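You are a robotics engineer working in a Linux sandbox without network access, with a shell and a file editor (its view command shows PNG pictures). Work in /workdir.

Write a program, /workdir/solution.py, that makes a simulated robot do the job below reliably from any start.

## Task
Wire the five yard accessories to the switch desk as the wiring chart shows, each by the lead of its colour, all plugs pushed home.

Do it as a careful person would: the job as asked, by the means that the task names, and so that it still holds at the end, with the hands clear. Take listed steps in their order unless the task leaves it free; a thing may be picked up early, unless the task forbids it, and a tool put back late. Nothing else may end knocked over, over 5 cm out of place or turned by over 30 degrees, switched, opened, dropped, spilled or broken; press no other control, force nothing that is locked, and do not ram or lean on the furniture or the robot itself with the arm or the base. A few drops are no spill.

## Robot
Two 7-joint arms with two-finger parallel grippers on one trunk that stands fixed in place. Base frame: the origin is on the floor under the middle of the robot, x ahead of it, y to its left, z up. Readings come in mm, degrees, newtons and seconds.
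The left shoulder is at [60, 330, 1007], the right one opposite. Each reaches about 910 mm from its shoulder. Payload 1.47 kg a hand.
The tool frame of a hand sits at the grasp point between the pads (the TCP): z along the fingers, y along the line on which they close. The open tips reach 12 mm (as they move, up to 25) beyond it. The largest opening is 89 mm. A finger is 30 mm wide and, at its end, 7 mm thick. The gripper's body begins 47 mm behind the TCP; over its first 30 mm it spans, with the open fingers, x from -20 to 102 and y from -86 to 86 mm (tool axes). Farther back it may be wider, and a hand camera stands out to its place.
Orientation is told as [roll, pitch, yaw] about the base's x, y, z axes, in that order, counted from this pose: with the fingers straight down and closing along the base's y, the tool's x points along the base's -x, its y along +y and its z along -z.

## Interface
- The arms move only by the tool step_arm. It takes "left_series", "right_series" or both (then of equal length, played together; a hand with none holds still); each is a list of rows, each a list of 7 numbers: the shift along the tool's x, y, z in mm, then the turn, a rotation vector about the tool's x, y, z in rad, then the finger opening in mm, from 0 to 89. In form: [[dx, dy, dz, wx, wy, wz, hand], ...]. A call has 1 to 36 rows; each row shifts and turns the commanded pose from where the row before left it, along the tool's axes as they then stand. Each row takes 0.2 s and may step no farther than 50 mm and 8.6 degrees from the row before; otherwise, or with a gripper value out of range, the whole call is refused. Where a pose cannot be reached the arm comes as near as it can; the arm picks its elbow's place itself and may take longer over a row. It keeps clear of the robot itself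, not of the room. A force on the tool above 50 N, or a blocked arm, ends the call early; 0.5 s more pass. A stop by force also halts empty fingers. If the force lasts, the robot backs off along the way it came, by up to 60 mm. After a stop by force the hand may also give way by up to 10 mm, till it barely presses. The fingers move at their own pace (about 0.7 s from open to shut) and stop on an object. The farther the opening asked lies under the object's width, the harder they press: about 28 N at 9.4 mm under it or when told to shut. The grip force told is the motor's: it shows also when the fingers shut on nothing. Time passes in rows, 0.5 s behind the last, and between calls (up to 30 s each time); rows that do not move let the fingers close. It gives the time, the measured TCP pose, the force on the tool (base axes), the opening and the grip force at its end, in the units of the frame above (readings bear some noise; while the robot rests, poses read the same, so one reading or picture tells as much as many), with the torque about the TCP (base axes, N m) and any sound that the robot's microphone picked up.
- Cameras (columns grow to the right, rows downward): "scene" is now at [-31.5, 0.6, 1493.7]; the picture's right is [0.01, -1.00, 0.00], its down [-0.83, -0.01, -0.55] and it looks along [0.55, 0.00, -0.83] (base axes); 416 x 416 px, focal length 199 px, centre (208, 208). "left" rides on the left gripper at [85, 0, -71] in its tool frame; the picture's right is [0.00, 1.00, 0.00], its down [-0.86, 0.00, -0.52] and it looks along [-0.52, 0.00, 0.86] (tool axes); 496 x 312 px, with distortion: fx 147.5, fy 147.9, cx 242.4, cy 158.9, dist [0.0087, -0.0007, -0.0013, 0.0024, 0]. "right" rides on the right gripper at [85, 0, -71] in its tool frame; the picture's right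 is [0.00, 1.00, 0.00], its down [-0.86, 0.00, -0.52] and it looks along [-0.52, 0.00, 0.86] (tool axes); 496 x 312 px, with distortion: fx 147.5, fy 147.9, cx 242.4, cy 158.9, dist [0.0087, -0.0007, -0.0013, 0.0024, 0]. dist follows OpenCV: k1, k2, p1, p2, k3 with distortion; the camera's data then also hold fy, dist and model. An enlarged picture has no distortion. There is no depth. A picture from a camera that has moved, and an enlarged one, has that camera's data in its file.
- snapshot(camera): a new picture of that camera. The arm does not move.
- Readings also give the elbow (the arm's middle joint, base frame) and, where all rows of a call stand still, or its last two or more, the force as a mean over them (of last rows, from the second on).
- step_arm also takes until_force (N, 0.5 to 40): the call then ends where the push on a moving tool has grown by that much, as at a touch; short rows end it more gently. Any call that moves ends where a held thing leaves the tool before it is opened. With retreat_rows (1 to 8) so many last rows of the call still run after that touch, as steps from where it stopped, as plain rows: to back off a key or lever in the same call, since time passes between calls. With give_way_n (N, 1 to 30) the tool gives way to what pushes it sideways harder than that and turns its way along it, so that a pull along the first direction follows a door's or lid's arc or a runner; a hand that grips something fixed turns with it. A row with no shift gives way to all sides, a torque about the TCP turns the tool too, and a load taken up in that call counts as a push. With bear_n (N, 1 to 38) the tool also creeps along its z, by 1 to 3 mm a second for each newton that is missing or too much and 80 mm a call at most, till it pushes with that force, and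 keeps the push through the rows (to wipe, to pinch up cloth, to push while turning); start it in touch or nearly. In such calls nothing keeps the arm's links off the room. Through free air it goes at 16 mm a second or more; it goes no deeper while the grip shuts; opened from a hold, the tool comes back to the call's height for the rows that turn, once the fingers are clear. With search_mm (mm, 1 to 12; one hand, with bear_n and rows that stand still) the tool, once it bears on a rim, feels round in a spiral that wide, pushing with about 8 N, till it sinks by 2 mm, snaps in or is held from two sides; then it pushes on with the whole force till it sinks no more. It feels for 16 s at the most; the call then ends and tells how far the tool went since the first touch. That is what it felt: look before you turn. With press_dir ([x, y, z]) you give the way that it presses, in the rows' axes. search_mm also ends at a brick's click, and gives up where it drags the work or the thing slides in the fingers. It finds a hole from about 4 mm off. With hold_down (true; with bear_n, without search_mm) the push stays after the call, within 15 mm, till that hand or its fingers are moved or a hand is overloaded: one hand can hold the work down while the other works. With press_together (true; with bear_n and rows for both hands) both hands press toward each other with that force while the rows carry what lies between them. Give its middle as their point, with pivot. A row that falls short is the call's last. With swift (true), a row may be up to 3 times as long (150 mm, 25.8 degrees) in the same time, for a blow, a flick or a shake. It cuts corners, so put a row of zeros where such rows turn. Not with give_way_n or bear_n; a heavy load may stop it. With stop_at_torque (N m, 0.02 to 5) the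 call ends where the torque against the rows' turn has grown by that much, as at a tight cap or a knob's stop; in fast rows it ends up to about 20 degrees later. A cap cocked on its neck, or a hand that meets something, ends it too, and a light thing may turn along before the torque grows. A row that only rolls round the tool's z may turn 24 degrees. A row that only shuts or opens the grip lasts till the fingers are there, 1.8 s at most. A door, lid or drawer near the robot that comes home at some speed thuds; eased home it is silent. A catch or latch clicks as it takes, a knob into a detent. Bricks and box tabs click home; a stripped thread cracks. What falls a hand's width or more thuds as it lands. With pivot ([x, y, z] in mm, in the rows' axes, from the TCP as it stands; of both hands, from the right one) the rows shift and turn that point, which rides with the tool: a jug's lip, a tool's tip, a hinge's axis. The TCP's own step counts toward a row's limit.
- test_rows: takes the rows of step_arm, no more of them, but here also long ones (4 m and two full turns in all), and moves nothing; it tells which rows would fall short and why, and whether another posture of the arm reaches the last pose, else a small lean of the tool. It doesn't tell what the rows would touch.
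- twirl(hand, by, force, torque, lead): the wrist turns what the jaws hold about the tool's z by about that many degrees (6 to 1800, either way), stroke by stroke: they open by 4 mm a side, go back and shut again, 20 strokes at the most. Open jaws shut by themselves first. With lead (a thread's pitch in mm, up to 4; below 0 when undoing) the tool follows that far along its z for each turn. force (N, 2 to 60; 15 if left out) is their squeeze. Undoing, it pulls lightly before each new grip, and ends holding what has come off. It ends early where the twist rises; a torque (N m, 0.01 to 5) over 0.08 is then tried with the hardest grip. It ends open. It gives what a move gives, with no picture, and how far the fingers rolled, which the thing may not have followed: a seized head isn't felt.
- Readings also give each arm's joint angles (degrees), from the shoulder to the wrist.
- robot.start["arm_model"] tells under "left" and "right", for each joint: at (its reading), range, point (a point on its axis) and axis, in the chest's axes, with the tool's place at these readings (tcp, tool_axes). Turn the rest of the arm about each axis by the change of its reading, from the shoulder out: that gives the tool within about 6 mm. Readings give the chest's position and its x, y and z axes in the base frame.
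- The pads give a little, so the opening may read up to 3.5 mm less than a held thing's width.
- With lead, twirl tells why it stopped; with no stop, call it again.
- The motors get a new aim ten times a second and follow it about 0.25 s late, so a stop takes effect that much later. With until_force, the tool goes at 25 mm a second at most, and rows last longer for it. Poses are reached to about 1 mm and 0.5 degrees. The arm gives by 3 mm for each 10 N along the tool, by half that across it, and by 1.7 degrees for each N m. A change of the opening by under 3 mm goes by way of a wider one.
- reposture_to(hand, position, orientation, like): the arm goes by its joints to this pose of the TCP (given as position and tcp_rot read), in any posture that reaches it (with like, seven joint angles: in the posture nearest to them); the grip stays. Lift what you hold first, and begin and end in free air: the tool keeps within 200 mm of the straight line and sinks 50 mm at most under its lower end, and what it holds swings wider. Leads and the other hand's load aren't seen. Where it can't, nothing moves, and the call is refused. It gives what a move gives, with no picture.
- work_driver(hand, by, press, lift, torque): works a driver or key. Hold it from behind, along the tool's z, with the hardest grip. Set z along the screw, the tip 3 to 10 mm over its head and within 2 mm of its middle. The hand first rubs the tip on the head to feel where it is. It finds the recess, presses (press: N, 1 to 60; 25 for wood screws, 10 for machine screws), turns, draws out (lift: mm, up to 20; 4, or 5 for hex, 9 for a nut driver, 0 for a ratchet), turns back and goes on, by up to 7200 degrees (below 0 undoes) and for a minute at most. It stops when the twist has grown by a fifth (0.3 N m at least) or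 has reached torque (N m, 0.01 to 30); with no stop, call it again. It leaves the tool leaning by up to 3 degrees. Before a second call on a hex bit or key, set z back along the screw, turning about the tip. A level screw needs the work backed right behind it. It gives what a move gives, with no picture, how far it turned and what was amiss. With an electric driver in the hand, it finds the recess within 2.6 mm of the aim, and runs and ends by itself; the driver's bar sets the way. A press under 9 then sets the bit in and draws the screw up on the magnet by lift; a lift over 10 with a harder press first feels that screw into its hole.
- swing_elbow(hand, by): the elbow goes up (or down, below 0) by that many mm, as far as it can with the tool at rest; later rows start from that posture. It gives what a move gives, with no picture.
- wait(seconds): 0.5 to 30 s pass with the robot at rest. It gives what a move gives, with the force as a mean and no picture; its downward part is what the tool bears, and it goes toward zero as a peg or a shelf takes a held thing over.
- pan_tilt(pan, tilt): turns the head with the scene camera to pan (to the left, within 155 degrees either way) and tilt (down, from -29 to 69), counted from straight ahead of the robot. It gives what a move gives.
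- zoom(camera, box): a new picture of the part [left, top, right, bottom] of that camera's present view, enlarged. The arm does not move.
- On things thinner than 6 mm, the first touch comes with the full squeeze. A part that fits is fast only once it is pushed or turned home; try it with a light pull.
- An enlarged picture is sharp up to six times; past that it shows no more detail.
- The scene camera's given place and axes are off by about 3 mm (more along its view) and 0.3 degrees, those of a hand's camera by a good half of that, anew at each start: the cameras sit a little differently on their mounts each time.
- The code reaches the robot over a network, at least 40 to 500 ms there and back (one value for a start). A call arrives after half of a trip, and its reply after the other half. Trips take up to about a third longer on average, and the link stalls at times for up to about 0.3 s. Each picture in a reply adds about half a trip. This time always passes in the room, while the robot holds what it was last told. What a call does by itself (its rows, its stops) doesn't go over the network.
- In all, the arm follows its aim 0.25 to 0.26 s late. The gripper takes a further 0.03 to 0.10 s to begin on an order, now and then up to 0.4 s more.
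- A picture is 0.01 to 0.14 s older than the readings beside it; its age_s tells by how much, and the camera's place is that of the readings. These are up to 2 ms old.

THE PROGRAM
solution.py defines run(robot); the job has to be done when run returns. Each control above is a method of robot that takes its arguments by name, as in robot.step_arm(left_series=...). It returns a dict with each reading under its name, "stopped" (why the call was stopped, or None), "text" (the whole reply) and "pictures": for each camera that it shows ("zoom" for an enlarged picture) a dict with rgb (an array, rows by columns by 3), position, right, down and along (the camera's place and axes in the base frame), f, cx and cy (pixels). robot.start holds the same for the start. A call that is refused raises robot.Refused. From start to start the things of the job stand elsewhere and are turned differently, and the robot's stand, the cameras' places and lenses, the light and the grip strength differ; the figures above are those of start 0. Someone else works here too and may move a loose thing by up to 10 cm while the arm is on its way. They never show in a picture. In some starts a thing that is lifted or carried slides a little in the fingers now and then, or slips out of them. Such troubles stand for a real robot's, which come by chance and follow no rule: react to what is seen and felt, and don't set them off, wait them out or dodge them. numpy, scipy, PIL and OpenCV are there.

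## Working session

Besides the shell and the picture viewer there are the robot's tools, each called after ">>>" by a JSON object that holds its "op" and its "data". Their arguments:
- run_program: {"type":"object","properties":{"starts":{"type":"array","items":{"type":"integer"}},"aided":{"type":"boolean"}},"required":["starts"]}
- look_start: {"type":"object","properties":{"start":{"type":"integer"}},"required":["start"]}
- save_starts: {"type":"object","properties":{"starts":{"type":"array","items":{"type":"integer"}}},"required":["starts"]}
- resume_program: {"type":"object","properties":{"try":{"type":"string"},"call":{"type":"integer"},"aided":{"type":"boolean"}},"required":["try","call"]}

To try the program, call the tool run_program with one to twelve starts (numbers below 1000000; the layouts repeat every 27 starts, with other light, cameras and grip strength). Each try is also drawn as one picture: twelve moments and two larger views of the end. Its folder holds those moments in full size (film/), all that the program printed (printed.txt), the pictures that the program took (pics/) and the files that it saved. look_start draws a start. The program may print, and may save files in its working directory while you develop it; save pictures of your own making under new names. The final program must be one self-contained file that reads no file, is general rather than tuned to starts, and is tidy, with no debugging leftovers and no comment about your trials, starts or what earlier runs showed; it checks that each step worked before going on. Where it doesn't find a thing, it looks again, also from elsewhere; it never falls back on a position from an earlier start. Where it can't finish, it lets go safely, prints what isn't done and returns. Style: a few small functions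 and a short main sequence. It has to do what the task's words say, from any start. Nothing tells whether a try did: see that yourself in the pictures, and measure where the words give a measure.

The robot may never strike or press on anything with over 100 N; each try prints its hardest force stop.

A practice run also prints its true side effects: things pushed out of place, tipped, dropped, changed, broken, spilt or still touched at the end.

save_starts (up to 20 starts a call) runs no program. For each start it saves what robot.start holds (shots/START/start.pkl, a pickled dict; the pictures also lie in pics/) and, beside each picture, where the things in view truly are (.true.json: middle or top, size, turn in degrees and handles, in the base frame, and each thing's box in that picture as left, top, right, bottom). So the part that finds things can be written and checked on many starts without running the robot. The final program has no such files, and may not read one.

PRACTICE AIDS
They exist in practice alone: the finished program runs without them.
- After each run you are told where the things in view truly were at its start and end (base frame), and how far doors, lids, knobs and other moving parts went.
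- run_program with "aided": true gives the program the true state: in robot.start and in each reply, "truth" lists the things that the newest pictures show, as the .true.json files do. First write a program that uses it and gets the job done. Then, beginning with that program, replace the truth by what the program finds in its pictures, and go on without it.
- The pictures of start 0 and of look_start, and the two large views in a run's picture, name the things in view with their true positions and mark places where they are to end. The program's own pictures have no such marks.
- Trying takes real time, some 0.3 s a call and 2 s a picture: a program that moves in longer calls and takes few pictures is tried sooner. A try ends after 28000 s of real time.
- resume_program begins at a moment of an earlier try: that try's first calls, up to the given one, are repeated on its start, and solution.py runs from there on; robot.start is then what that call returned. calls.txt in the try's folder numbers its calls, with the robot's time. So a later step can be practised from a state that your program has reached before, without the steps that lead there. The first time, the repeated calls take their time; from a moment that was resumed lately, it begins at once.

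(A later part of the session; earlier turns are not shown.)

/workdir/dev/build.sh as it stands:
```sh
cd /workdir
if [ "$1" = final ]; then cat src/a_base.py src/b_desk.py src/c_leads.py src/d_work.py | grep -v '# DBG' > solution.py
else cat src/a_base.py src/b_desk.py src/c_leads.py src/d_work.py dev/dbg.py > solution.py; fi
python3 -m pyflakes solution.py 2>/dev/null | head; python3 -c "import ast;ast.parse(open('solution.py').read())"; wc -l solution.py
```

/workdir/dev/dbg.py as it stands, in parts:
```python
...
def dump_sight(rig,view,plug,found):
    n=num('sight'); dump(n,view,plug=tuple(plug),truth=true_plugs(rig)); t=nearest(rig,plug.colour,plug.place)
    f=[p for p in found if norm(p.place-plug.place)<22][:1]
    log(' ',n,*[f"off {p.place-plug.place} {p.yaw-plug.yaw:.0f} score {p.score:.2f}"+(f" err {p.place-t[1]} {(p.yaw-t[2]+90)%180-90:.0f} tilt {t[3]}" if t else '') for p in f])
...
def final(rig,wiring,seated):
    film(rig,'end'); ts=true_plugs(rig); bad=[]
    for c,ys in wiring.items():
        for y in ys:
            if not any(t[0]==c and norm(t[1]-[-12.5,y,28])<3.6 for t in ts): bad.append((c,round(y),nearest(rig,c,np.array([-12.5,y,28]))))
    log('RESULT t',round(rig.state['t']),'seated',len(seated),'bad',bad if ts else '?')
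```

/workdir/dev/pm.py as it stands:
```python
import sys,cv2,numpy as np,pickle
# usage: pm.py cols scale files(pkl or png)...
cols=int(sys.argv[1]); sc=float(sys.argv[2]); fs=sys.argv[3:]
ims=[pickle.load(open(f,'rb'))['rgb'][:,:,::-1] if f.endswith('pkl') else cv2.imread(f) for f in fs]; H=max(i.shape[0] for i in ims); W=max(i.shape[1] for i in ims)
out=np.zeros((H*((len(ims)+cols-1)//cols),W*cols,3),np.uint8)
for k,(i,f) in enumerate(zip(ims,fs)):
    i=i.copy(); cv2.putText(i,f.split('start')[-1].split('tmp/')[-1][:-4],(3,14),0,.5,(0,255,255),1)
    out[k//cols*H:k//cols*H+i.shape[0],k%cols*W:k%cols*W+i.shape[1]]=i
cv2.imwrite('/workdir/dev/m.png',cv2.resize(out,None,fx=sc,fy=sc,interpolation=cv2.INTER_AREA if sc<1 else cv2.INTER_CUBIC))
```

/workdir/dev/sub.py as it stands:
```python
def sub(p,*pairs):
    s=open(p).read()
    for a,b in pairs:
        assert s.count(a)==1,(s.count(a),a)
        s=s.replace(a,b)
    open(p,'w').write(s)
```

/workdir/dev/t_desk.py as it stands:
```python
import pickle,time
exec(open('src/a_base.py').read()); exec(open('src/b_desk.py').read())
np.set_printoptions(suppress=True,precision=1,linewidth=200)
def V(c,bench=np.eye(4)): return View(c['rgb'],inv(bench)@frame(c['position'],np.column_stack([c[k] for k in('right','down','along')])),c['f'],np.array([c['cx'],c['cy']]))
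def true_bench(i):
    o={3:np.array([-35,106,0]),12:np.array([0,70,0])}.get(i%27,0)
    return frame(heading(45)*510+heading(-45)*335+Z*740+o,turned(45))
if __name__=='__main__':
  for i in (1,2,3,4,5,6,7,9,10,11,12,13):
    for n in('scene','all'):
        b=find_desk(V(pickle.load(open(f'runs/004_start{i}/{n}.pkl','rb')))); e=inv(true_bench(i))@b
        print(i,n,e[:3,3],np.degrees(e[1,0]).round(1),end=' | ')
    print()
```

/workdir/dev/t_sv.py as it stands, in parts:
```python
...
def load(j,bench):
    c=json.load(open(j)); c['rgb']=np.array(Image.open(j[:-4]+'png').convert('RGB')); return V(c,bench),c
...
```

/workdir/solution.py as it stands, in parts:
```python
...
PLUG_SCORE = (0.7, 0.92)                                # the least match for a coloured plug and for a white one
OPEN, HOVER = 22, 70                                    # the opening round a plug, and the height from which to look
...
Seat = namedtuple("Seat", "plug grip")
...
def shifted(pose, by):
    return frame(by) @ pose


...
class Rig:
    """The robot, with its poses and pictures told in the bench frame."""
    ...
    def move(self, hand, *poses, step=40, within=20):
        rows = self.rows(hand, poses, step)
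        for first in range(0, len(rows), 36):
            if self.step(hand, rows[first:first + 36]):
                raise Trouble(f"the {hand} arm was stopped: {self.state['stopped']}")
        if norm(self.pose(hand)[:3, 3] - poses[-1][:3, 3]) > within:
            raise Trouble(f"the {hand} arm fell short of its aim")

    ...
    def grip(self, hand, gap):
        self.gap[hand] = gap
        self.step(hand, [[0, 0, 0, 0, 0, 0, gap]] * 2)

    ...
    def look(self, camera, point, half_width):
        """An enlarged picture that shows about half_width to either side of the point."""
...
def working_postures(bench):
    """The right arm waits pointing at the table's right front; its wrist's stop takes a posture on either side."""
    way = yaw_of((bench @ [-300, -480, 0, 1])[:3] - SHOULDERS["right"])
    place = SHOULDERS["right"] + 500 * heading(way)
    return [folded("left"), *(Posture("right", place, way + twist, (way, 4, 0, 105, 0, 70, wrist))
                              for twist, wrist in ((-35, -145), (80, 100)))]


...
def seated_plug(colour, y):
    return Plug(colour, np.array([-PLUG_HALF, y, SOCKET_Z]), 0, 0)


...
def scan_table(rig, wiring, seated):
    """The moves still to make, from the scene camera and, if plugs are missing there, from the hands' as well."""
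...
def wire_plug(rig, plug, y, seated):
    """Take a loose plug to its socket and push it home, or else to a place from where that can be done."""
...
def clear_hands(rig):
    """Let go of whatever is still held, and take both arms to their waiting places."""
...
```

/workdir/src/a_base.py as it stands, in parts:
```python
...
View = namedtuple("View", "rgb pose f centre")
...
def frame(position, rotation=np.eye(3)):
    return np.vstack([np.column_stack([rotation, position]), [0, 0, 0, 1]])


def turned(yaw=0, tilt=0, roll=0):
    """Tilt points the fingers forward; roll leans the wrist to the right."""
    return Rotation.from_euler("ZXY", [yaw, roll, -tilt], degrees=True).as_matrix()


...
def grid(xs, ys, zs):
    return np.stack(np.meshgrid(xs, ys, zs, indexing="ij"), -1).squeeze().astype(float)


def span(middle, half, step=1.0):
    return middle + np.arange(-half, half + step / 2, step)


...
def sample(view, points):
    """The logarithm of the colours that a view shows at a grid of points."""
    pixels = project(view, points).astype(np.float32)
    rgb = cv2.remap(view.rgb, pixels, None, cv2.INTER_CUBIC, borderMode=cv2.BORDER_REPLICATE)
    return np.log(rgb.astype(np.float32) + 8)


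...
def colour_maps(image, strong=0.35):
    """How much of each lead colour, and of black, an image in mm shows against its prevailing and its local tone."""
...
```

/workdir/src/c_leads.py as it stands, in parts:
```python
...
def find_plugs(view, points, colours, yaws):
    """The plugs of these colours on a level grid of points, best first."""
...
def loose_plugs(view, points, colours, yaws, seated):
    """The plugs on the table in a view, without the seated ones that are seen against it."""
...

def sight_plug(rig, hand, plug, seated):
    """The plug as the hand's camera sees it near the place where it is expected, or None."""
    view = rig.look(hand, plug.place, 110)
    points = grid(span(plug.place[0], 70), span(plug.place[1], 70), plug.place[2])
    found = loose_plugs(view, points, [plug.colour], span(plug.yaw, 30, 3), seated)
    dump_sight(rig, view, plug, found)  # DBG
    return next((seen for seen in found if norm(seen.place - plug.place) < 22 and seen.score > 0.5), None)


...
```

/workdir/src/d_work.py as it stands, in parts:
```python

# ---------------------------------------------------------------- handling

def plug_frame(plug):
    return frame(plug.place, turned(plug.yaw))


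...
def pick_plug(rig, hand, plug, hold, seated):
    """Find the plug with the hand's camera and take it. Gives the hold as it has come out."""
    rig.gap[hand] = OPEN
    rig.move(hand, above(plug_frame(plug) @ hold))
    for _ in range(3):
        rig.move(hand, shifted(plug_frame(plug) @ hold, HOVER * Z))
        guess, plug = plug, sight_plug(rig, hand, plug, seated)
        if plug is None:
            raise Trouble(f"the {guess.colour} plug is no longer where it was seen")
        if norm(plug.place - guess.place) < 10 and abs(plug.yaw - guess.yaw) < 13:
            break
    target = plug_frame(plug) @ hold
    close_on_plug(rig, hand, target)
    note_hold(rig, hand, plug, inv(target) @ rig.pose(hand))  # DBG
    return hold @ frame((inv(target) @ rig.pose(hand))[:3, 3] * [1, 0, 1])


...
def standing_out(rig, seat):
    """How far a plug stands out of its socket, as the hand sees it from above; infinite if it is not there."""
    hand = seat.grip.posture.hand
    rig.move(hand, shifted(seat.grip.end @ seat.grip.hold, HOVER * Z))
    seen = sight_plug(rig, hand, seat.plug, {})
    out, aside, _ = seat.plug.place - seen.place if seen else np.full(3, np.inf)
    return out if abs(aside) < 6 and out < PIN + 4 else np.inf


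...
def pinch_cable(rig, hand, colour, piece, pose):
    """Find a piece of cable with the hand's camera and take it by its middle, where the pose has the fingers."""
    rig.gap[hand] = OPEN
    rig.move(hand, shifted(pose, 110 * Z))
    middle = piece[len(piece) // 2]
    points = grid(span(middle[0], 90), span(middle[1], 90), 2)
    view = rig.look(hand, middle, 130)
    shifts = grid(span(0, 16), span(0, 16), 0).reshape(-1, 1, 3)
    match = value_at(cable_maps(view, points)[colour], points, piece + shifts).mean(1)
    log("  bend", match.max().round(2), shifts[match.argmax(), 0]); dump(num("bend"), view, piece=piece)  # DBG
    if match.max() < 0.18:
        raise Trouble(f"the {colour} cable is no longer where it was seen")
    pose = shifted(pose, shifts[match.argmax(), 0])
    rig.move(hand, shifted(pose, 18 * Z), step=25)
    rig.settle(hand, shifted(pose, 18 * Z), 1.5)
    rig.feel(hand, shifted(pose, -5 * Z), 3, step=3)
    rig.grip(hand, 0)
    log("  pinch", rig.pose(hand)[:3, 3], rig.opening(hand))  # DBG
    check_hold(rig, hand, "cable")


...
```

View /workdir/dev/m.png

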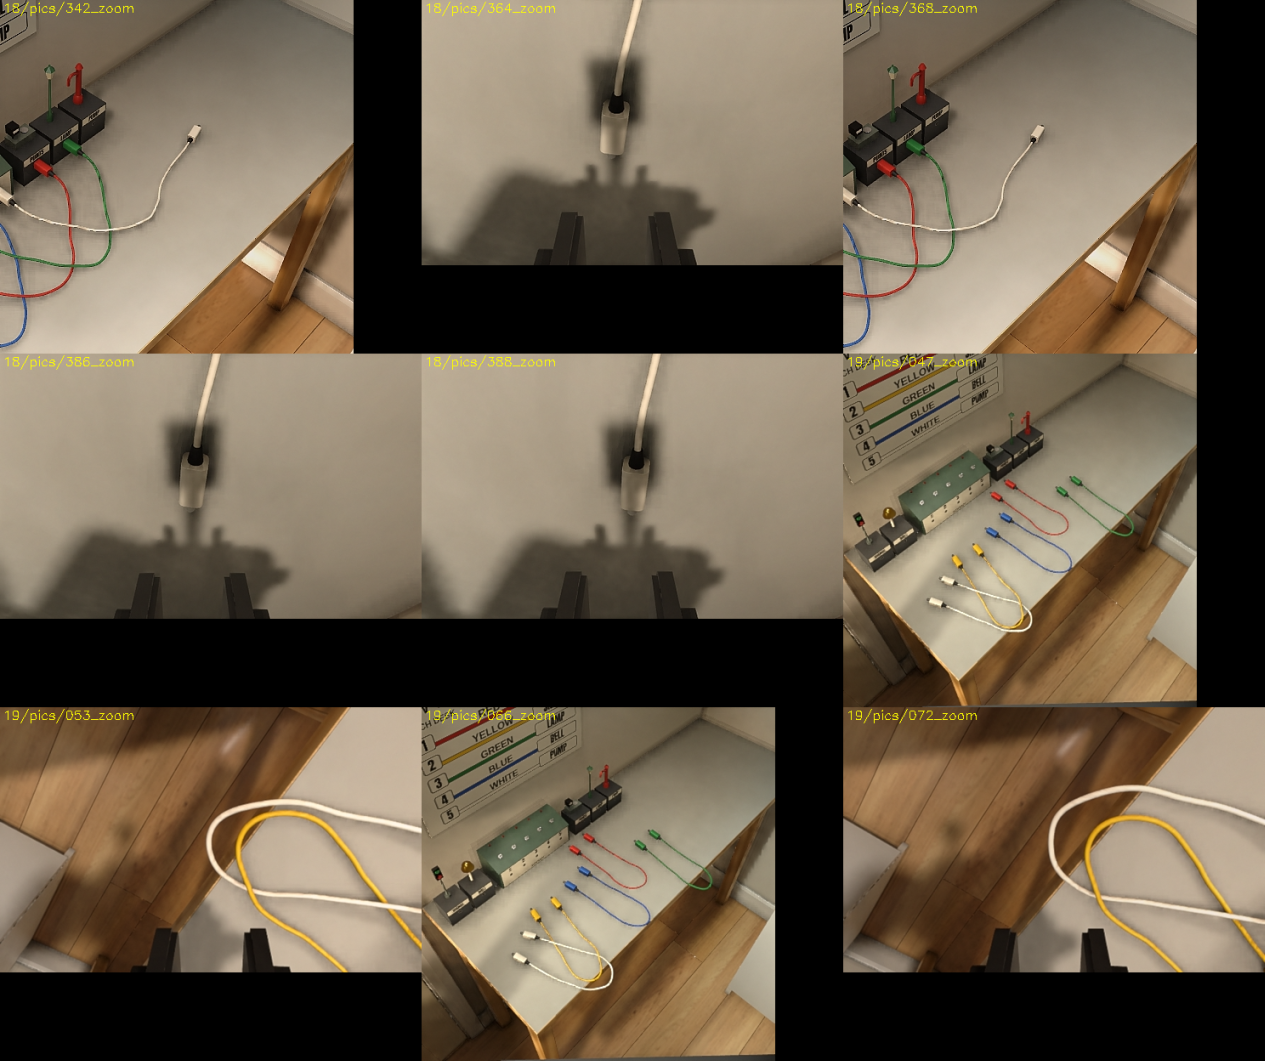

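```bash
cd /workdir; cat dev/t_det.py; cat runs/032_start18/pics/364_zoom.json; ls dev
```

```text
import glob,sys,json
from multiprocessing import Pool
__name__='x'; exec(open('dev/t_desk.py').read()); exec(open('src/c_leads.py').read())
def LV(f):
    p=pickle.load(open(f,'rb')); return View(p['rgb'],p['pose'],p['f'],p['centre']),p
def sight(f):
    v,p=LV(f); g=Plug(*p['plug']); T=[t for t in p['truth'] if t[0]==g.colour and norm(t[1]-g.place)<16]
    if not T: return None
    t=T[0]; fs=find_plugs(v,grid(span(g.place[0],70),span(g.place[1],70),g.place[2]),[g.colour],span(g.yaw,30,3))
    s=next((q for q in fs if norm(q.place-g.place)<22),None)
    if s is None: return f,g.colour,0,99,99,0
    return f,g.colour,s.score,norm((s.place-t[1])[:2]),abs((s.yaw-t[2]+90)%180-90),max([q.score for q in fs if all(norm(q.place-u[1])>25 for u in p['truth'] if u[0]==g.colour)]+[0])
def scan(f):
    v,p=LV(f); y=p['y']; T=p['truth']
    if not T or v.pose[2,3]<500: return []
    sd={i:Seat(Plug(t[0],t[1],0,0),None) for i,t in enumerate(T) if t[1][2]>22}
    fs=[q for q in loose_plugs(v,grid(span(-150,180),span(y,230),PLUG_RADIUS),COLOURS,range(-180,180,10),sd) if abs(q.place[1]-y)<200]; o=[]; used=[]
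    for t in T:
        if t[1][2]<22 and abs(t[1][1]-y)<210:
            c=[q for q in fs if q.colour==t[0] and norm((q.place-t[1])[:2])<10][:1]; used+=[id(q) for q in c]
            if abs(t[1][1]-y)<190: o.append((f,t[0],1,c[0].score if c else 0,abs((c[0].yaw-t[2]+90)%180-90) if c else 0,t[1].round()))
    return o+[(f,q.colour,0,q.score,0,q.place) for q in fs if id(q) not in used]
import multiprocessing as mp
def pmap(fn,xs):
    global FN; FN=fn
    import concurrent.futures as cf
    with cf.ThreadPoolExecutor(4) as ex: return list(ex.map(fn,xs))
pat=sys.argv[2:] 
if 'h' in sys.argv[1]:
    R=[r for r in pmap(sight,[f for q in pat for f in sorted(glob.glob(f'runs/{q}*/sight*.pkl'))]) if r]
    for c in COLOURS:
        r=[x for x in R if x[1]==c]; a=np.array([x[2:] for x in r])
        if len(r): print(c,len(r),'score',np.percentile(a[:,0],[0,10,50]).round(2).tolist(),'err',np.percentile(a[:,1],[50,90,100]).round(1).tolist(),'yaw',np.percentile(a[:,2],[50,100]).round().tolist(),'false',a[:,3].max().round(2),[x[0][5:-4].replace('_start','_') for x in r if x[2]<.8 or x[3]>4][:4])
if 's' in sys.argv[1]:
    step=int(''.join(c for c in sys.argv[1] if c.isdigit()) or 1)
    R=sum(pmap(scan,[f for q in pat for f in sorted(glob.glob(f'runs/{q}*/scan*.pkl'))][::step]),[])
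    for c in COLOURS:
        t=sorted([x for x in R if x[1]==c and x[2]],key=lambda x:x[3]); f=sorted([x for x in R if x[1]==c and not x[2]],key=lambda x:-x[3])
        print(c,len(t),'true',[(x[0][5:-4].replace('_start','_'),round(float(x[3]),2)) for x in t[:2]],round(t[len(t)//2][3],2),'yaw',round(max(x[4] for x in t)),'false',[(x[0][5:-4].replace('_start','_'),round(float(x[3]),2),x[5][:2].tolist()) for x in f[:2]])
{"position": [683.6, -159.9, 878.3], "right": [0.418, 0.9026, -0.1031], "down": [0.6054, -0.192, 0.7725], "along": [0.6774, -0.3853, -0.6266], "f": 403.6, "cx": 228.4, "cy": 206.6, "age_s": 0.049}brief.sh
build.sh
dbg.py
final_v1.py
final_v2.py
kin.py
lib.py
m.png
m2.png
mont.py
ov.py
pm.py
sub.py
t_cond.py
t_desk.py
t_det.py
t_fit.py
t_fit2.py
t_plug.py
t_ring.py
t_ring2.py
t_sv.py
t_sv2.py
x1.py
x2.py
x3.py
x4.py
x5.py
```

```bash
cd /workdir; cat > dev/ld.py <<'E'
import glob,sys,json,pickle
__name__='x'
exec(''.join(open('/workdir/src/'+f).read() for f in ('a_base.py','b_desk.py','c_leads.py')))
def log(*a): pass
np.set_printoptions(suppress=True,precision=2,linewidth=200)
STD=frame([597.5,123.7,740],turned(45))
def LP(f,bench=STD):
    j=json.load(open(f[:-4]+'.json')); rgb=np.ascontiguousarray(cv2.imread(f)[:,:,::-1])
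    return View(rgb,inv(bench)@frame(j['position'],np.column_stack([j['right'],j['down'],j['along']])),j['f'],np.array([j['cx'],j['cy']]))
def LV(f):
    p=pickle.load(open(f,'rb')); return View(p['rgb'],p['pose'],p['f'],p['centre']),p
E
cat > /tmp/t.py <<'E'
exec(open('/workdir/dev/ld.py').read())
ims=[]
v=LP('runs/032_start18/pics/342_zoom.png')
g=find_plugs(v,grid(span(-150,180),span(-290,230),6.5),['white'],range(-180,180,10)); print(g[:2]); g=[q for q in g if q.place[1]<-200][0]
for n in (364,386,388):
    v=LP(f'runs/032_start18/pics/{n}_zoom.png'); P=grid(span(g.place[0],70),span(g.place[1],70),6.5)
    print(n,find_plugs(v,P,['white'],span(g.yaw,30,3))[:3])
    im=sample(v,P); m=colour_maps(im)
    ims.append(np.hstack([np.clip(np.exp(im)-8,0,255)[...,::-1],np.repeat((m['white'][...,None]*190+60).clip(0,255),3,2),np.repeat(m['black'][...,None]*255,3,2)]))
cv2.imwrite('dev/m.png',cv2.resize(np.vstack(ims).astype(np.uint8),None,fx=2,fy=2,interpolation=cv2.INTER_NEAREST))
E
python3 /tmp/t.py; time python3 dev/t_det.py h 02 031
```

```text
[Plug(colour='white', place=array([-101. , -380. ,    6.5]), yaw=np.float64(-70.0), score=np.float64(1.3453376293182373)), Plug(colour='white', place=array([ 12. , -84. ,   6.5]), yaw=np.float64(0.0), score=np.float64(1.1315068006515503))]
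364 [Plug(colour='white', place=array([ -90. , -419. ,    6.5]), yaw=np.float64(-49.0), score=np.float64(0.6458753347396851)), Plug(colour='white', place=array([-121. , -427. ,    6.5]), yaw=np.float64(-100.0), score=np.float64(0.5751953721046448)), Plug(colour='white', place=array([ -35. , -413. ,    6.5]), yaw=np.float64(-61.0), score=np.float64(0.5249654650688171))]
386 [Plug(colour='white', place=array([-110. , -384. ,    6.5]), yaw=np.float64(-73.0), score=np.float64(0.783024251461029)), Plug(colour='white', place=array([ -91. , -421. ,    6.5]), yaw=np.float64(-52.0), score=np.float64(0.5777230858802795)), Plug(colour='white', place=array([ -34. , -420. ,    6.5]), yaw=np.float64(-64.0), score=np.float64(0.5387517809867859))]
388 [Plug(colour='white', place=array([-106. , -425. ,    6.5]), yaw=np.float64(-94.0), score=np.float64(0.8487758040428162)), Plug(colour='white', place=array([-110. , -384. ,    6.5]), yaw=np.float64(-73.0), score=np.float64(0.6831804513931274)), Plug(colour='white', place=array([ -70. , -426. ,    6.5]), yaw=np.float64(-49.0), score=np.float64(0.6142404675483704))]
red 95 score [1.32, 1.37, 1.47] err [2.1, 3.6, 8.3] yaw [0.0, 3.0] false 0.94 ['020_28/sight10', '022_30/sight10', '025_34/sight24']
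yellow 94 score [1.31, 1.4, 1.48] err [1.6, 2.8, 4.1] yaw [0.0, 2.0] false 1.23 ['025_34/sight06']
green 99 score [0.39, 1.19, 1.31] err [1.6, 2.9, 6.9] yaw [0.0, 76.0] false 0.63 ['026_38/sight14', '026_38/sight19', '026_38/sight20', '026_38/sight21']
blue 91 score [1.3, 1.36, 1.47] err [1.6, 2.5, 4.2] yaw [0.0, 2.0] false 1.26 ['026_38/sight07']
white 96 score [1.08, 1.3, 1.4] err [1.2, 2.8, 5.7] yaw [0.0, 3.0] false 1.16 ['026_38/sight18', '026_38/sight31']
real	0m57.439s
user	1m46.154s
sys	0m3.896s
```

View /workdir/dev/m.png

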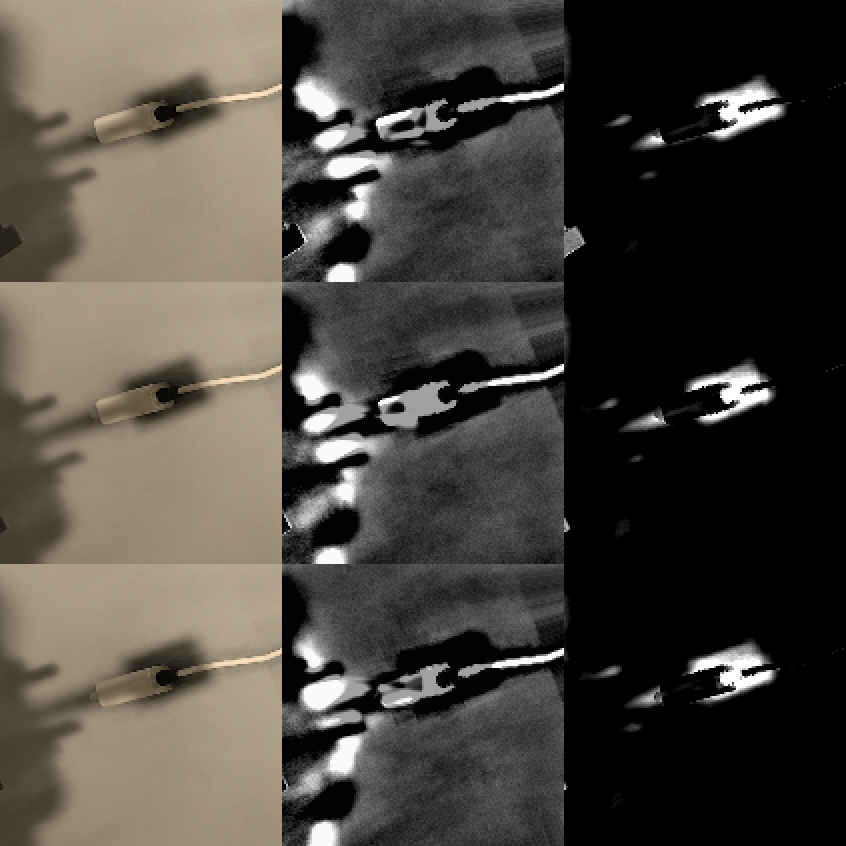

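```bash
cd /workdir; cat > /tmp/e.py <<'E'
exec(open('dev/sub.py').read())
s=open('src/c_leads.py').read()
a=s.index('def sight_plug'); b=s.index('\n\n# ------',a)
s=s[:a]+'''def sight_plug(rig, hand, plug, pose, seated):
    """The plug near where it is expected, or None. The hand looks from over a pose and, in doubt, from beside it."""
    points = grid(span(plug.place[0], 70), span(plug.place[1], 70), plug.place[2])
    near = []
    for side in (0, 25, -25):
        rig.move(hand, shifted(pose, HOVER * Z) @ frame(side * Y), within=20 + abs(side))
        view = rig.look(hand, plug.place, 110)
        found = loose_plugs(view, points, [plug.colour], span(plug.yaw, 30, 3), seated)
        dump_sight(rig, view, plug, found)  # DBG
        near += [seen for seen in found if norm(seen.place - plug.place) < 22 and seen.score > 0.5]
        if any(seen.score > max(PLUG_SCORE) for seen in near):
            break
    return max(near, key=lambda seen: seen.score, default=None)
'''+s[b:]
open('src/c_leads.py','w').write(s)
sub('src/d_work.py',('''        rig.move(hand, shifted(plug_frame(plug) @ hold, HOVER * Z))
        guess, plug = plug, sight_plug(rig, hand, plug, seated)
''','''        guess, plug = plug, sight_plug(rig, hand, plug, plug_frame(plug) @ hold, seated)
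'''),('''    hand = seat.grip.posture.hand
    rig.move(hand, shifted(seat.grip.end @ seat.grip.hold, HOVER * Z))
    seen = sight_plug(rig, hand, seat.plug, {})
''','''    seen = sight_plug(rig, seat.grip.posture.hand, seat.plug, seat.grip.end @ seat.grip.hold, {})
'''),('plug is no longer where it was seen','plug was not found where it had been seen'),('cable is no longer where it was seen','cable was not found where it had been seen'))
E
python3 /tmp/e.py; bash dev/build.sh; awk 'length>120' solution.py | grep -v DBG | head -3 | cut -c1-80
```

```text
1094 solution.py
    extra=[l for l in s['text'].split('\n') if not l.startswith(('left_','right_
    print(CALLS[0],round(s['t'],1),control,h,rig.pose(h)[:3,3],ypr(rig.pose(h)),
    if 'leant' in s['text'] or 'passed its limit' in s['text'] or 'blocked' in s
```

>>> {"op": "resume_program", "data": {"try": "032_start18", "call": 300, "aided": true}}

```text
start 18: the program crashed; ended at 511 s after 0 calls; force stops 0; side effects: none; picture: runs/033_start18/film.png
truly, at the start (base frame, mm): red lead middle [526.0, -97.0, 744.0]; red plug middle [628.0, -37.0, 747.0], turned 114.0 degrees; red plug middle [635.0, -89.0, 746.0], turned 106.0 degrees; yellow lead middle [431.0, 8.0, 743.0]; yellow plug middle [435.0, 122.0, 746.0], turned 165.0 degrees; yellow plug middle [485.0, 109.0, 746.0], turned 165.0 degrees; green lead middle [735.0, -236.0, 743.0]; green plug middle [732.0, -122.0, 746.0], turned 168.0 degrees; green plug middle [783.0, -133.0, 746.0], turned 168.0 degrees; blue lead middle [516.0, -65.0, 743.0]; blue plug middle [567.0, 36.0, 746.0], turned 139.0 degrees; blue plug middle [607.0, 4.0, 746.0], turned 140.0 degrees; white lead middle [391.0, 99.0, 743.0]; white plug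 middle [400.0, 211.0, 746.0], turned 166.0 degrees; white plug middle [450.0, 198.0, 746.0], turned 166.0 degrees; door lever middle [361.0, 519.0, 1021.0], turned to -0.0 degrees (shut 0.0, open 40.0)
truly, at the end (base frame, mm): red lead middle [547.0, 22.0, 754.0]; red plug middle [535.0, 168.0, 768.0], turned 135.0 degrees; red plug middle [696.0, 7.0, 768.0], turned 135.0 degrees; yellow lead middle [428.0, 130.0, 753.0]; yellow plug middle [439.0, 265.0, 768.0], turned 135.0 degrees; yellow plug middle [562.0, 142.0, 768.0], turned 135.0 degrees; green lead middle [594.0, -29.0, 754.0]; green plug middle [588.0, 115.0, 768.0], turned 135.0 degrees; green plug middle [738.0, -35.0, 768.0], turned 135.0 degrees; blue lead middle [476.0, 84.0, 753.0]; blue plug middle [481.0, 222.0, 768.0], turned 135.0 degrees; blue plug middle [615.0, 88.0, 768.0], turned 135.0 degrees; white lead middle [648.0, -104.0, 750.0]; white plug middle [642.0, 61.0, 768.0], turned 135.0 degrees; white plug middle [788.0, -224.0, 746.0], turned 60.0 degrees; door lever middle [361.0, 519.0, 1021.0], turned to -0.0 degrees (shut 0.0, open 40.0)
truly, parts that move: door lever turns from 0 (shut) to 40 (open) degrees: -0 at the start, -0 to -0 on the way, -0 at the end
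Traceback (most recent call last):
  File "solution.py", line 1027, in run
    rig, wiring, seated = Rig(robot), {}, {}
                          ~~~^^^^^^^
  File "solution.py", line 142, in __init__
    self.mount = {hand: inv(self.pose(hand)) @ self.wide[hand].pose for hand in HANDS}
                                               ~~~~~~~~~^^^^^^
KeyError: 'left'
```

```bash
cd /workdir; cat dev/x5.py
```

```text
def test_rig(robot,i):
    robot.start={**robot.start,'pictures':{c:robot.snapshot(camera=c)['pictures'][c] for c in ('left','right','scene')}}
    rig=Rig(robot); o={3:np.array([-35,106,0]),12:np.array([0,70,0])}.get(i%27,0)
    rig.bench=frame(heading(45)*509+heading(-45)*335+Z*740+o,turned(45)); return rig
WIRING=dict(red=[76,-152],yellow=[212,38],green=[0,-212],blue=[152,-38],white=[-76,-272])
def run(robot):
    rig=test_rig(robot,38); seated={y:Seat(seated_plug(c,y),None) for c,ys in WIRING.items() for y in ys if y not in (0,-76,-272)}
    moves=scan_table(rig,WIRING,seated); plug=[p for p,y in moves if y==0][0]
    drag_clear(rig,plug); clear_hands(rig)
    moves=scan_table(rig,WIRING,seated); plug=[p for p,y in moves if y==0][0]
    wire_plug(rig,plug,0,seated); clear_hands(rig); final(rig,WIRING,seated)
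```

```bash
cd /workdir; cat > dev/x6.py <<'E'
def test_rig(robot,bench):
    robot.start={**robot.start,'pictures':{c:robot.snapshot(camera=c)['pictures'][c] for c in ('left','right','scene')}}
    rig=Rig(robot); rig.bench=bench; rig.postures=working_postures(bench); return rig
WIRING=dict(red=[76,-152],yellow=[212,38],green=[0,-212],blue=[152,-38],white=[-76,-272])
def run(robot):
    rig=test_rig(robot,frame([597.5,123.7,740],turned(45))); seated={y:Seat(seated_plug(c,y),None) for c,ys in WIRING.items() for y in ys if y not in (-272,)}
    (plug,y),=scan_table(rig,WIRING,seated)
    wire_plug(rig,plug,y,seated); clear_hands(rig); final(rig,WIRING,seated)
E
cat dev/x6.py >> solution.py
```

```text
(no output)
```

>>> {"op": "resume_program", "data": {"try": "032_start18", "call": 300, "aided": true}}

```text
start 18: the program ran to its end; ended at 575 s after 53 calls; force stops 0; side effects: none; picture: runs/034_start18/film.png
truly, at the start (base frame, mm): red lead middle [526.0, -97.0, 744.0]; red plug middle [628.0, -37.0, 747.0], turned 114.0 degrees; red plug middle [635.0, -89.0, 746.0], turned 106.0 degrees; yellow lead middle [431.0, 8.0, 743.0]; yellow plug middle [435.0, 122.0, 746.0], turned 165.0 degrees; yellow plug middle [485.0, 109.0, 746.0], turned 165.0 degrees; green lead middle [735.0, -236.0, 743.0]; green plug middle [732.0, -122.0, 746.0], turned 168.0 degrees; green plug middle [783.0, -133.0, 746.0], turned 168.0 degrees; blue lead middle [516.0, -65.0, 743.0]; blue plug middle [567.0, 36.0, 746.0], turned 139.0 degrees; blue plug middle [607.0, 4.0, 746.0], turned 140.0 degrees; white lead middle [391.0, 99.0, 743.0]; white plug middle [400.0, 211.0, 746.0], turned 166.0 degrees; white plug middle [450.0, 198.0, 746.0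], turned 166.0 degrees; door lever middle [361.0, 519.0, 1021.0], turned to -0.0 degrees (shut 0.0, open 40.0)
truly, at the end (base frame, mm): red lead middle [547.0, 21.0, 754.0]; red plug middle [535.0, 168.0, 768.0], turned 135.0 degrees; red plug middle [696.0, 7.0, 768.0], turned 135.0 degrees; yellow lead middle [428.0, 130.0, 753.0]; yellow plug middle [439.0, 265.0, 768.0], turned 135.0 degrees; yellow plug middle [562.0, 142.0, 768.0], turned 135.0 degrees; green lead middle [594.0, -29.0, 754.0]; green plug middle [588.0, 115.0, 768.0], turned 135.0 degrees; green plug middle [738.0, -35.0, 768.0], turned 135.0 degrees; blue lead middle [476.0, 84.0, 753.0]; blue plug middle [481.0, 222.0, 768.0], turned 135.0 degrees; blue plug middle [615.0, 88.0, 768.0], turned 135.0 degrees; white lead middle [639.0, -78.0, 753.0]; white plug middle [642.0, 61.0, 768.0], turned 135.0 degrees; white plug middle [781.0, -78.0, 768.0], turned 136.0 degrees; door lever middle [361.0, 519.0, 1021.0], turned to -0.0 degrees (shut 0.0, open 40.0)
truly, parts that move: door lever turns from 0 (shut) to 40 (open) degrees: -0 at the start, -0 to -0 on the way, -0 at the end; door turns from 0 (shut) to 100 (open) degrees: 0 at the start, 0 to 0 on the way, 0 at the end
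```

```bash
cd /workdir; cat runs/034_start18/log.txt | cut -c1-200
```

```text
scan00 t=511 w(-101,-380,-70|1.4)
grip right -145 tilt 20 roll -15 turn 0 [ -12.5 -272.    28. ] 0
  sight00 off [-10.  -5.   0.] -6 score 0.76 err [ 0.2 -4.4  0.5] -1 tilt 90
  sight01 off [-11.  -4.   0.] -6 score 1.39 err [-0.8 -3.4  0.5] -1 tilt 90
  sight02 off [ 1. -1.  0.] 0 score 0.92 err [ 0.2 -4.4  0.5] -1 tilt 90
  sight03 off [0. 0. 0.] 0 score 1.38 err [-0.8 -3.4  0.5] -1 tilt 90
  hold [ 1.   1.8 -0.8] 13.2
  pre00 [-14.7  -0.    0.5] [ -0.2  20.1 -15.2] ('white', array([ -30.5, -271.7,   29. ]), np.float64(1.0), 90)
  push [ -26.6 -266.7   50.7] True
  push [ -26.5 -266.6   50.7] False
  sight04 off [3. 0. 0.] 0 score 1.50 err [3.4 0.4 0. ] -1 tilt 89
RESULT t 575 seated 10 bad []
```

```bash
cd /workdir; bash dev/build.sh final; awk 'length>120' solution.py; cp solution.py dev/final_v3.py
```

```text
1016 solution.py
```

>>> {"op": "run_program", "data": {"starts": [22,23,24,25,26], "aided": false}}

```text
start 22: the program ran to its end; ended at 645 s after 382 calls; force stops 0; side effects: none; picture: runs/035_start22/film.png
truly, at the start (base frame, mm): red lead middle [573.0, -143.0, 743.0]; red plug middle [577.0, -29.0, 746.0], turned 165.0 degrees; red plug middle [627.0, -43.0, 746.0], turned 165.0 degrees; yellow lead middle [426.0, 102.0, 743.0]; yellow plug middle [513.0, 178.0, 747.0], turned 118.0 degrees; yellow plug middle [536.0, 131.0, 746.0], turned 123.0 degrees; green lead middle [739.0, -207.0, 743.0]; green plug middle [775.0, -99.0, 746.0], turned 148.0 degrees; green plug middle [819.0, -126.0, 746.0], turned 148.0 degrees; blue lead middle [489.0, -42.0, 743.0]; blue plug middle [505.0, 71.0, 746.0], turned 158.0 degrees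; blue plug middle [554.0, 51.0, 746.0], turned 158.0 degrees; white lead middle [399.0, 118.0, 743.0]; white plug middle [426.0, 227.0, 746.0], turned 155.0 degrees; white plug middle [474.0, 206.0, 746.0], turned 154.0 degrees; door lever middle [361.0, 519.0, 1021.0], turned to -0.0 degrees (shut 0.0, open 40.0)
truly, at the end (base frame, mm): red lead middle [548.0, 21.0, 754.0]; red plug middle [535.0, 168.0, 768.0], turned 135.0 degrees; red plug middle [696.0, 7.0, 768.0], turned 135.0 degrees; yellow lead middle [427.0, 130.0, 753.0]; yellow plug middle [439.0, 265.0, 768.0], turned 135.0 degrees; yellow plug middle [562.0, 141.0, 768.0], turned 135.0 degrees; green lead middle [594.0, -29.0, 754.0]; green plug middle [589.0, 115.0, 768.0], turned 135.0 degrees; blue lead middle [476.0, 85.0, 753.0]; blue plug middle [481.0, 222.0, 768.0], turned 135.0 degrees; blue plug middle [615.0, 88.0, 768.0], turned 135.0 degrees; white lead middle [638.0, -76.0, 756.0]; white plug middle [781.0, -78.0, 768.0], turned -44.0 degrees; white plug middle [642.0, 61.0, 768.0], turned -45.0 degrees; door lever middle [361.0, 519.0, 1021.0], turned to -0.0 degrees (shut 0.0, open 40.0); door middle [157.0, 723.0, 999.0], turned to 0.0 degrees (shut 0.0, open 100.0)
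truly, parts that move: door lever turns from 0 (shut) to 40 (open) degrees: -0 at the start, -0 to -0 on the way, -0 at the end; door turns from 0 (shut) to 100 (open) degrees: 0 at the start, 0 to 0 on the way, 0 at the end
All five leads are wired and pushed home.

start 23: the program ran to its end; ended at 662 s after 350 calls; force stops 0; side effects: none; picture: runs/035_start23/film.png
truly, at the start (base frame, mm): red lead middle [471.0, -46.0, 743.0]; red plug middle [572.0, 7.0, 746.0], turned 105.0 degrees; red plug middle [585.0, -44.0, 746.0], turned 105.0 degrees; yellow lead middle [397.0, 44.0, 743.0]; yellow plug middle [436.0, 151.0, 746.0], turned 147.0 degrees; yellow plug middle [479.0, 122.0, 746.0], turned 147.0 degrees; green lead middle [625.0, -110.0, 743.0]; green plug middle [712.0, -37.0, 746.0], turned 117.0 degrees; green plug middle [736.0, -83.0, 746.0], turned 117.0 degrees; blue lead middle [461.0, 75.0, 743.0]; blue plug middle [522.0, 167.0, 746.0], turned 134.0 degrees; blue plug middle [559.0, 130.0, 746.0], turned 134.0 degrees; white lead middle [322.0, 123.0, 743.0]; white plug middle [371.0, 226.0, 746.0], turned 141.0 degrees; white plug middle [411.0, 194.0, 746.0], turned 141.0 degrees; door lever middle [326.0, 554.0, 1021.0], turned to -0.0 degrees (shut 0.0, open 40.0)
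truly, at the end (base frame, mm): red lead middle [513.0, 56.0, 754.0]; red plug middle [499.0, 204.0, 768.0], turned 135.0 degrees; red plug middle [661.0, 43.0, 768.0], turned 135.0 degrees; yellow lead middle [391.0, 167.0, 752.0]; yellow plug middle [403.0, 300.0, 768.0], turned 135.0 degrees; yellow plug middle [526.0, 177.0, 768.0], turned 135.0 degrees; green lead middle [558.0, 7.0, 753.0]; green plug middle [553.0, 150.0, 768.0], turned 135.0 degrees; green plug middle [703.0, 0.0, 768.0], turned 135.0 degrees; blue lead middle [441.0, 121.0, 753.0]; blue plug middle [446.0, 258.0, 768.0], turned 135.0 degrees; blue plug middle [580.0, 123.0, 768.0], turned 135.0 degrees; white lead middle [605.0, -44.0, 753.0]; white plug middle [607.0, 96.0, 768.0], turned 135.0 degrees; white plug middle [746.0, -42.0, 768.0], turned 135.0 degrees; door lever middle [326.0, 554.0, 1021.0], turned to -0.0 degrees (shut 0.0, open 40.0)
truly, parts that move: door lever turns from 0 (shut) to 40 (open) degrees: -0 at the start, -0 to -0 on the way, -0 at the end
All five leads are wired and pushed home.

start 24: the program ran to its end; ended at 613 s after 330 calls; force stops 0; side effects: none; picture: runs/035_start24/film.png
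truly, at the start (base frame, mm): red lead middle [544.0, -37.0, 743.0]; red plug middle [615.0, 51.0, 746.0], turned 128.0 degrees; red plug middle [647.0, 10.0, 746.0], turned 128.0 degrees; yellow lead middle [406.0, 99.0, 744.0]; yellow plug middle [449.0, 204.0, 746.0], turned 138.0 degrees; yellow plug middle [492.0, 173.0, 746.0], turned 144.0 degrees; green lead middle [618.0, -106.0, 743.0]; green plug middle [693.0, -20.0, 746.0], turned 126.0 degrees; green plug middle [723.0, -63.0, 746.0], turned 126.0 degrees; blue lead middle [412.0, 68.0, 744.0]; blue plug middle [518.0, 108.0, 747.0], turned 98.0 degrees; blue plug middle [526.0, 57.0, 746.0], turned 100.0 degrees; white lead middle [272.0, 167.0, 743.0]; white plug middle [357.0, 243.0, 746.0], turned 119.0 degrees; white plug middle [382.0, 198.0, 746.0], turned 119.0 degrees; door lever middle [326.0, 554.0, 1021.0], turned to -0.0 degrees (shut 0.0, open 40.0)
truly, at the end (base frame, mm): red lead middle [513.0, 56.0, 754.0]; red plug middle [499.0, 204.0, 768.0], turned 135.0 degrees; red plug middle [661.0, 43.0, 768.0], turned 135.0 degrees; yellow lead middle [408.0, 155.0, 754.0]; yellow plug middle [403.0, 300.0, 768.0], turned 135.0 degrees; yellow plug middle [526.0, 177.0, 768.0], turned 135.0 degrees; green lead middle [558.0, 7.0, 754.0]; green plug middle [553.0, 150.0, 768.0], turned 135.0 degrees; green plug middle [703.0, 0.0, 768.0], turned 135.0 degrees; blue lead middle [434.0, 130.0, 753.0]; blue plug middle [446.0, 258.0, 768.0], turned 135.0 degrees; blue plug middle [580.0, 123.0, 768.0], turned 135.0 degrees; white lead middle [605.0, -44.0, 752.0]; white plug middle [607.0, 96.0, 768.0], turned 135.0 degrees; white plug middle [745.0, -42.0, 768.0], turned 135.0 degrees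; door lever middle [326.0, 554.0, 1021.0], turned to -0.0 degrees (shut 0.0, open 40.0)
truly, parts that move: door lever turns from 0 (shut) to 40 (open) degrees: -0 at the start, -0 to -0 on the way, -0 at the end
All five leads are wired and pushed home.

start 25: the program ran to its end; ended at 1394 s after 827 calls; force stops 0; side effects: none; picture: runs/035_start25/film.png
truly, at the start (base frame, mm): red lead middle [502.0, -118.0, 744.0]; red plug middle [581.0, -43.0, 746.0], turned 122.0 degrees; red plug middle [612.0, -82.0, 746.0], turned 122.0 degrees; yellow lead middle [367.0, 40.0, 743.0]; yellow plug middle [447.0, 121.0, 746.0], turned 122.0 degrees; yellow plug middle [475.0, 77.0, 746.0], turned 122.0 degrees; green lead middle [710.0, -178.0, 743.0]; green plug middle [734.0, -67.0, 746.0], turned 155.0 degrees; green plug middle [781.0, -90.0, 746.0], turned 155.0 degrees; blue lead middle [488.0, -44.0, 744.0]; blue plug middle [551.0, 51.0, 746.0], turned 136.0 degrees; blue plug middle [586.0, 15.0, 746.0], turned 125.0 degrees; white lead middle [274.0, 131.0, 742.0]; white plug middle [363.0, 201.0, 746.0], turned 115.0 degrees; white plug middle [385.0, 154.0, 746.0], turned 115.0 degrees; door lever middle [361.0, 519.0, 1021.0], turned to -0.0 degrees (shut 0.0, open 40.0)
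truly, at the end (base frame, mm): red lead middle [540.0, 35.0, 757.0]; red plug middle [535.0, 168.0, 768.0], turned -41.0 degrees; red plug middle [696.0, 7.0, 768.0], turned 135.0 degrees; yellow lead middle [423.0, 138.0, 751.0]; yellow plug middle [439.0, 265.0, 768.0], turned 135.0 degrees; yellow plug middle [561.0, 141.0, 767.0], turned 135.0 degrees; green lead middle [623.0, -113.0, 748.0]; green plug middle [638.0, -29.0, 746.0], turned 117.0 degrees; blue lead middle [491.0, 107.0, 753.0]; blue plug middle [481.0, 222.0, 768.0], turned 135.0 degrees; blue plug middle [615.0, 87.0, 767.0], turned 136.0 degrees; white lead middle [659.0, -54.0, 756.0]; white plug middle [780.0, -77.0, 768.0], turned 132.0 degrees; white plug middle [642.0, 61.0, 768.0], turned 135.0 degrees; door lever middle [361.0, 519.0, 1021.0], turned to -0.0 degrees (shut 0.0, open 40.0); door middle [157.0, 723.0, 999.0], turned to -0.0 degrees (shut 0.0, open 100.0)
truly, parts that move: door lever turns from 0 (shut) to 40 (open) degrees: -0 at the start, -0 to -0 on the way, -0 at the end; door turns from 0 (shut) to 100 (open) degrees: -0 at the start, -0 to -0 on the way, -0 at the end
Trying again: the green plug was not found where it had been seen.
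Trying again: the green plug was not found where it had been seen.
Trying again: the fingers did not get down beside the plug.
Trying again: the fingers did not get down beside the plug.
Trying again: the fingers did not get down beside the plug.
Trying again: the fingers did not get down beside the plug.
Trying again: the fingers did not get down beside the plug.
Trying again: the green plug was not found where it had been seen.
Trying again: the white plug was not found where it had been seen.
Trying again: the green plug was not found where it had been seen.
Trying again: the green plug was not found where it had been seen.
Not wired: green.

start 26: the program ran to its end; ended at 678 s after 361 calls; force stops 0; side effects: none; picture: runs/035_start26/film.png
truly, at the start (base frame, mm): red lead middle [570.0, -122.0, 743.0]; red plug middle [605.0, -14.0, 746.0], turned 149.0 degrees; red plug middle [649.0, -41.0, 746.0], turned 149.0 degrees; yellow lead middle [374.0, 42.0, 743.0]; yellow plug middle [452.0, 125.0, 746.0], turned 123.0 degrees; yellow plug middle [481.0, 81.0, 746.0], turned 123.0 degrees; green lead middle [656.0, -207.0, 743.0]; green plug middle [716.0, -110.0, 746.0], turned 135.0 degrees; green plug middle [752.0, -147.0, 746.0], turned 135.0 degrees; blue lead middle [484.0, 36.0, 743.0]; blue plug middle [585.0, 93.0, 746.0], turned 100.0 degrees; blue plug middle [594.0, 42.0, 746.0], turned 100.0 degrees; white lead middle [397.0, 118.0, 743.0]; white plug middle [402.0, 231.0, 746.0], turned 164.0 degrees; white plug middle [453.0, 218.0, 746.0], turned 164.0 degrees; door lever middle [361.0, 519.0, 1021.0], turned to -0.0 degrees (shut 0.0, open 40.0)
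truly, at the end (base frame, mm): red lead middle [549.0, 20.0, 754.0]; red plug middle [535.0, 168.0, 768.0], turned 135.0 degrees; red plug middle [696.0, 7.0, 768.0], turned 135.0 degrees; yellow lead middle [428.0, 129.0, 752.0]; yellow plug middle [439.0, 265.0, 768.0], turned 135.0 degrees; yellow plug middle [562.0, 141.0, 768.0], turned 135.0 degrees; green lead middle [594.0, -29.0, 753.0]; green plug middle [589.0, 115.0, 768.0], turned 135.0 degrees; green plug middle [738.0, -35.0, 768.0], turned 135.0 degrees; blue lead middle [481.0, 80.0, 753.0]; blue plug middle [481.0, 222.0, 768.0], turned 135.0 degrees; blue plug middle [615.0, 88.0, 768.0], turned 135.0 degrees; white lead middle [641.0, -80.0, 753.0]; white plug middle [642.0, 61.0, 768.0], turned 135.0 degrees; white plug middle [781.0, -78.0, 768.0], turned 136.0 degrees; door lever middle [361.0, 519.0, 1021.0], turned to -0.0 degrees (shut 0.0, open 40.0)
truly, parts that move: door lever turns from 0 (shut) to 40 (open) degrees: -0 at the start, -0 to -0 on the way, -0 at the end
All five leads are wired and pushed home.
```

```bash
cd /workdir; cat > dev/seq.py <<'E'
import glob,json,sys
o=[]
for f in sorted(glob.glob(f'/workdir/runs/{sys.argv[1]}/pics/*zoom.json'),key=lambda f:int(f.split('/')[-1].split('_')[0])):
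    j=json.load(open(f)); o.append(f.split('/')[-1].split('_')[0]+('S' if j['position'][2]>1400 else 'h'))
print(' '.join(o))
E
python3 dev/seq.py 035_start25
```

```text
011h 016h 021h 029h 036h 041h 044S 046S 047S 048S 049S 055h 074S 075S 080h 082h 101h 105S 106S 111h 113h 130h 135S 136S 141h 143h 157h 161S 162S 167h 169h 185h 188S 189S 194h 196h 212h 215S 216S 221h 223h 239h 243S 244S 253h 255h 270h 274S 275S 280h 282h 284h 288S 289S 294h 296h 298h 302S 303S 304S 308h 319S 320S 324h 327h 329h 331h 348h 352S 353S 357h 359h 384h 388S 389S 395h 397h 399h 401h 403h 405h 407h 409h 411h 415S 416S 422h 424h 426h 428h 430h 432h 436S 437S 438S 442h 452S 453S 458h 460h 475h 480h 493h 495h 497h 499h 501h 503h 505h 507h 512h 514h 516h 518h 520h 522h 524h 526h 531S 532S 536h 538h 542S 543S 547h 549h 554S 555S 556S 560h 570S 571S 578h 580h 594h 598S 599S 604h 606h 614S 615S 619h 621h 623h 628S 629S 630S 635h 646S 647S 651h 653h 655h 657h 673h 677S 678S 683h 685h 687h 690S 691S 695h 697h 711h 717h 719h 721h 723h 725h 736h 738h 740h 742h 748h 750h 752h 754h 756h 758h 762S 763S 767h 769h 771h 775S 776S 780h 782h 784h 789S 790S 791S 795h 805S 806S 810h 812h 826h 830S 831S 835h 837h 852h 857h 859h 861h 863h 865h 867h 872h 875h 877h 879h 881h 883h
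```

```bash
cd /workdir; a=runs/035_start25/pics; python3 dev/pm.py 4 0.76 $a/{049,075,216,244,275,289,320,353,389,416,453,532}_zoom.png
```

```text
(no output)
```

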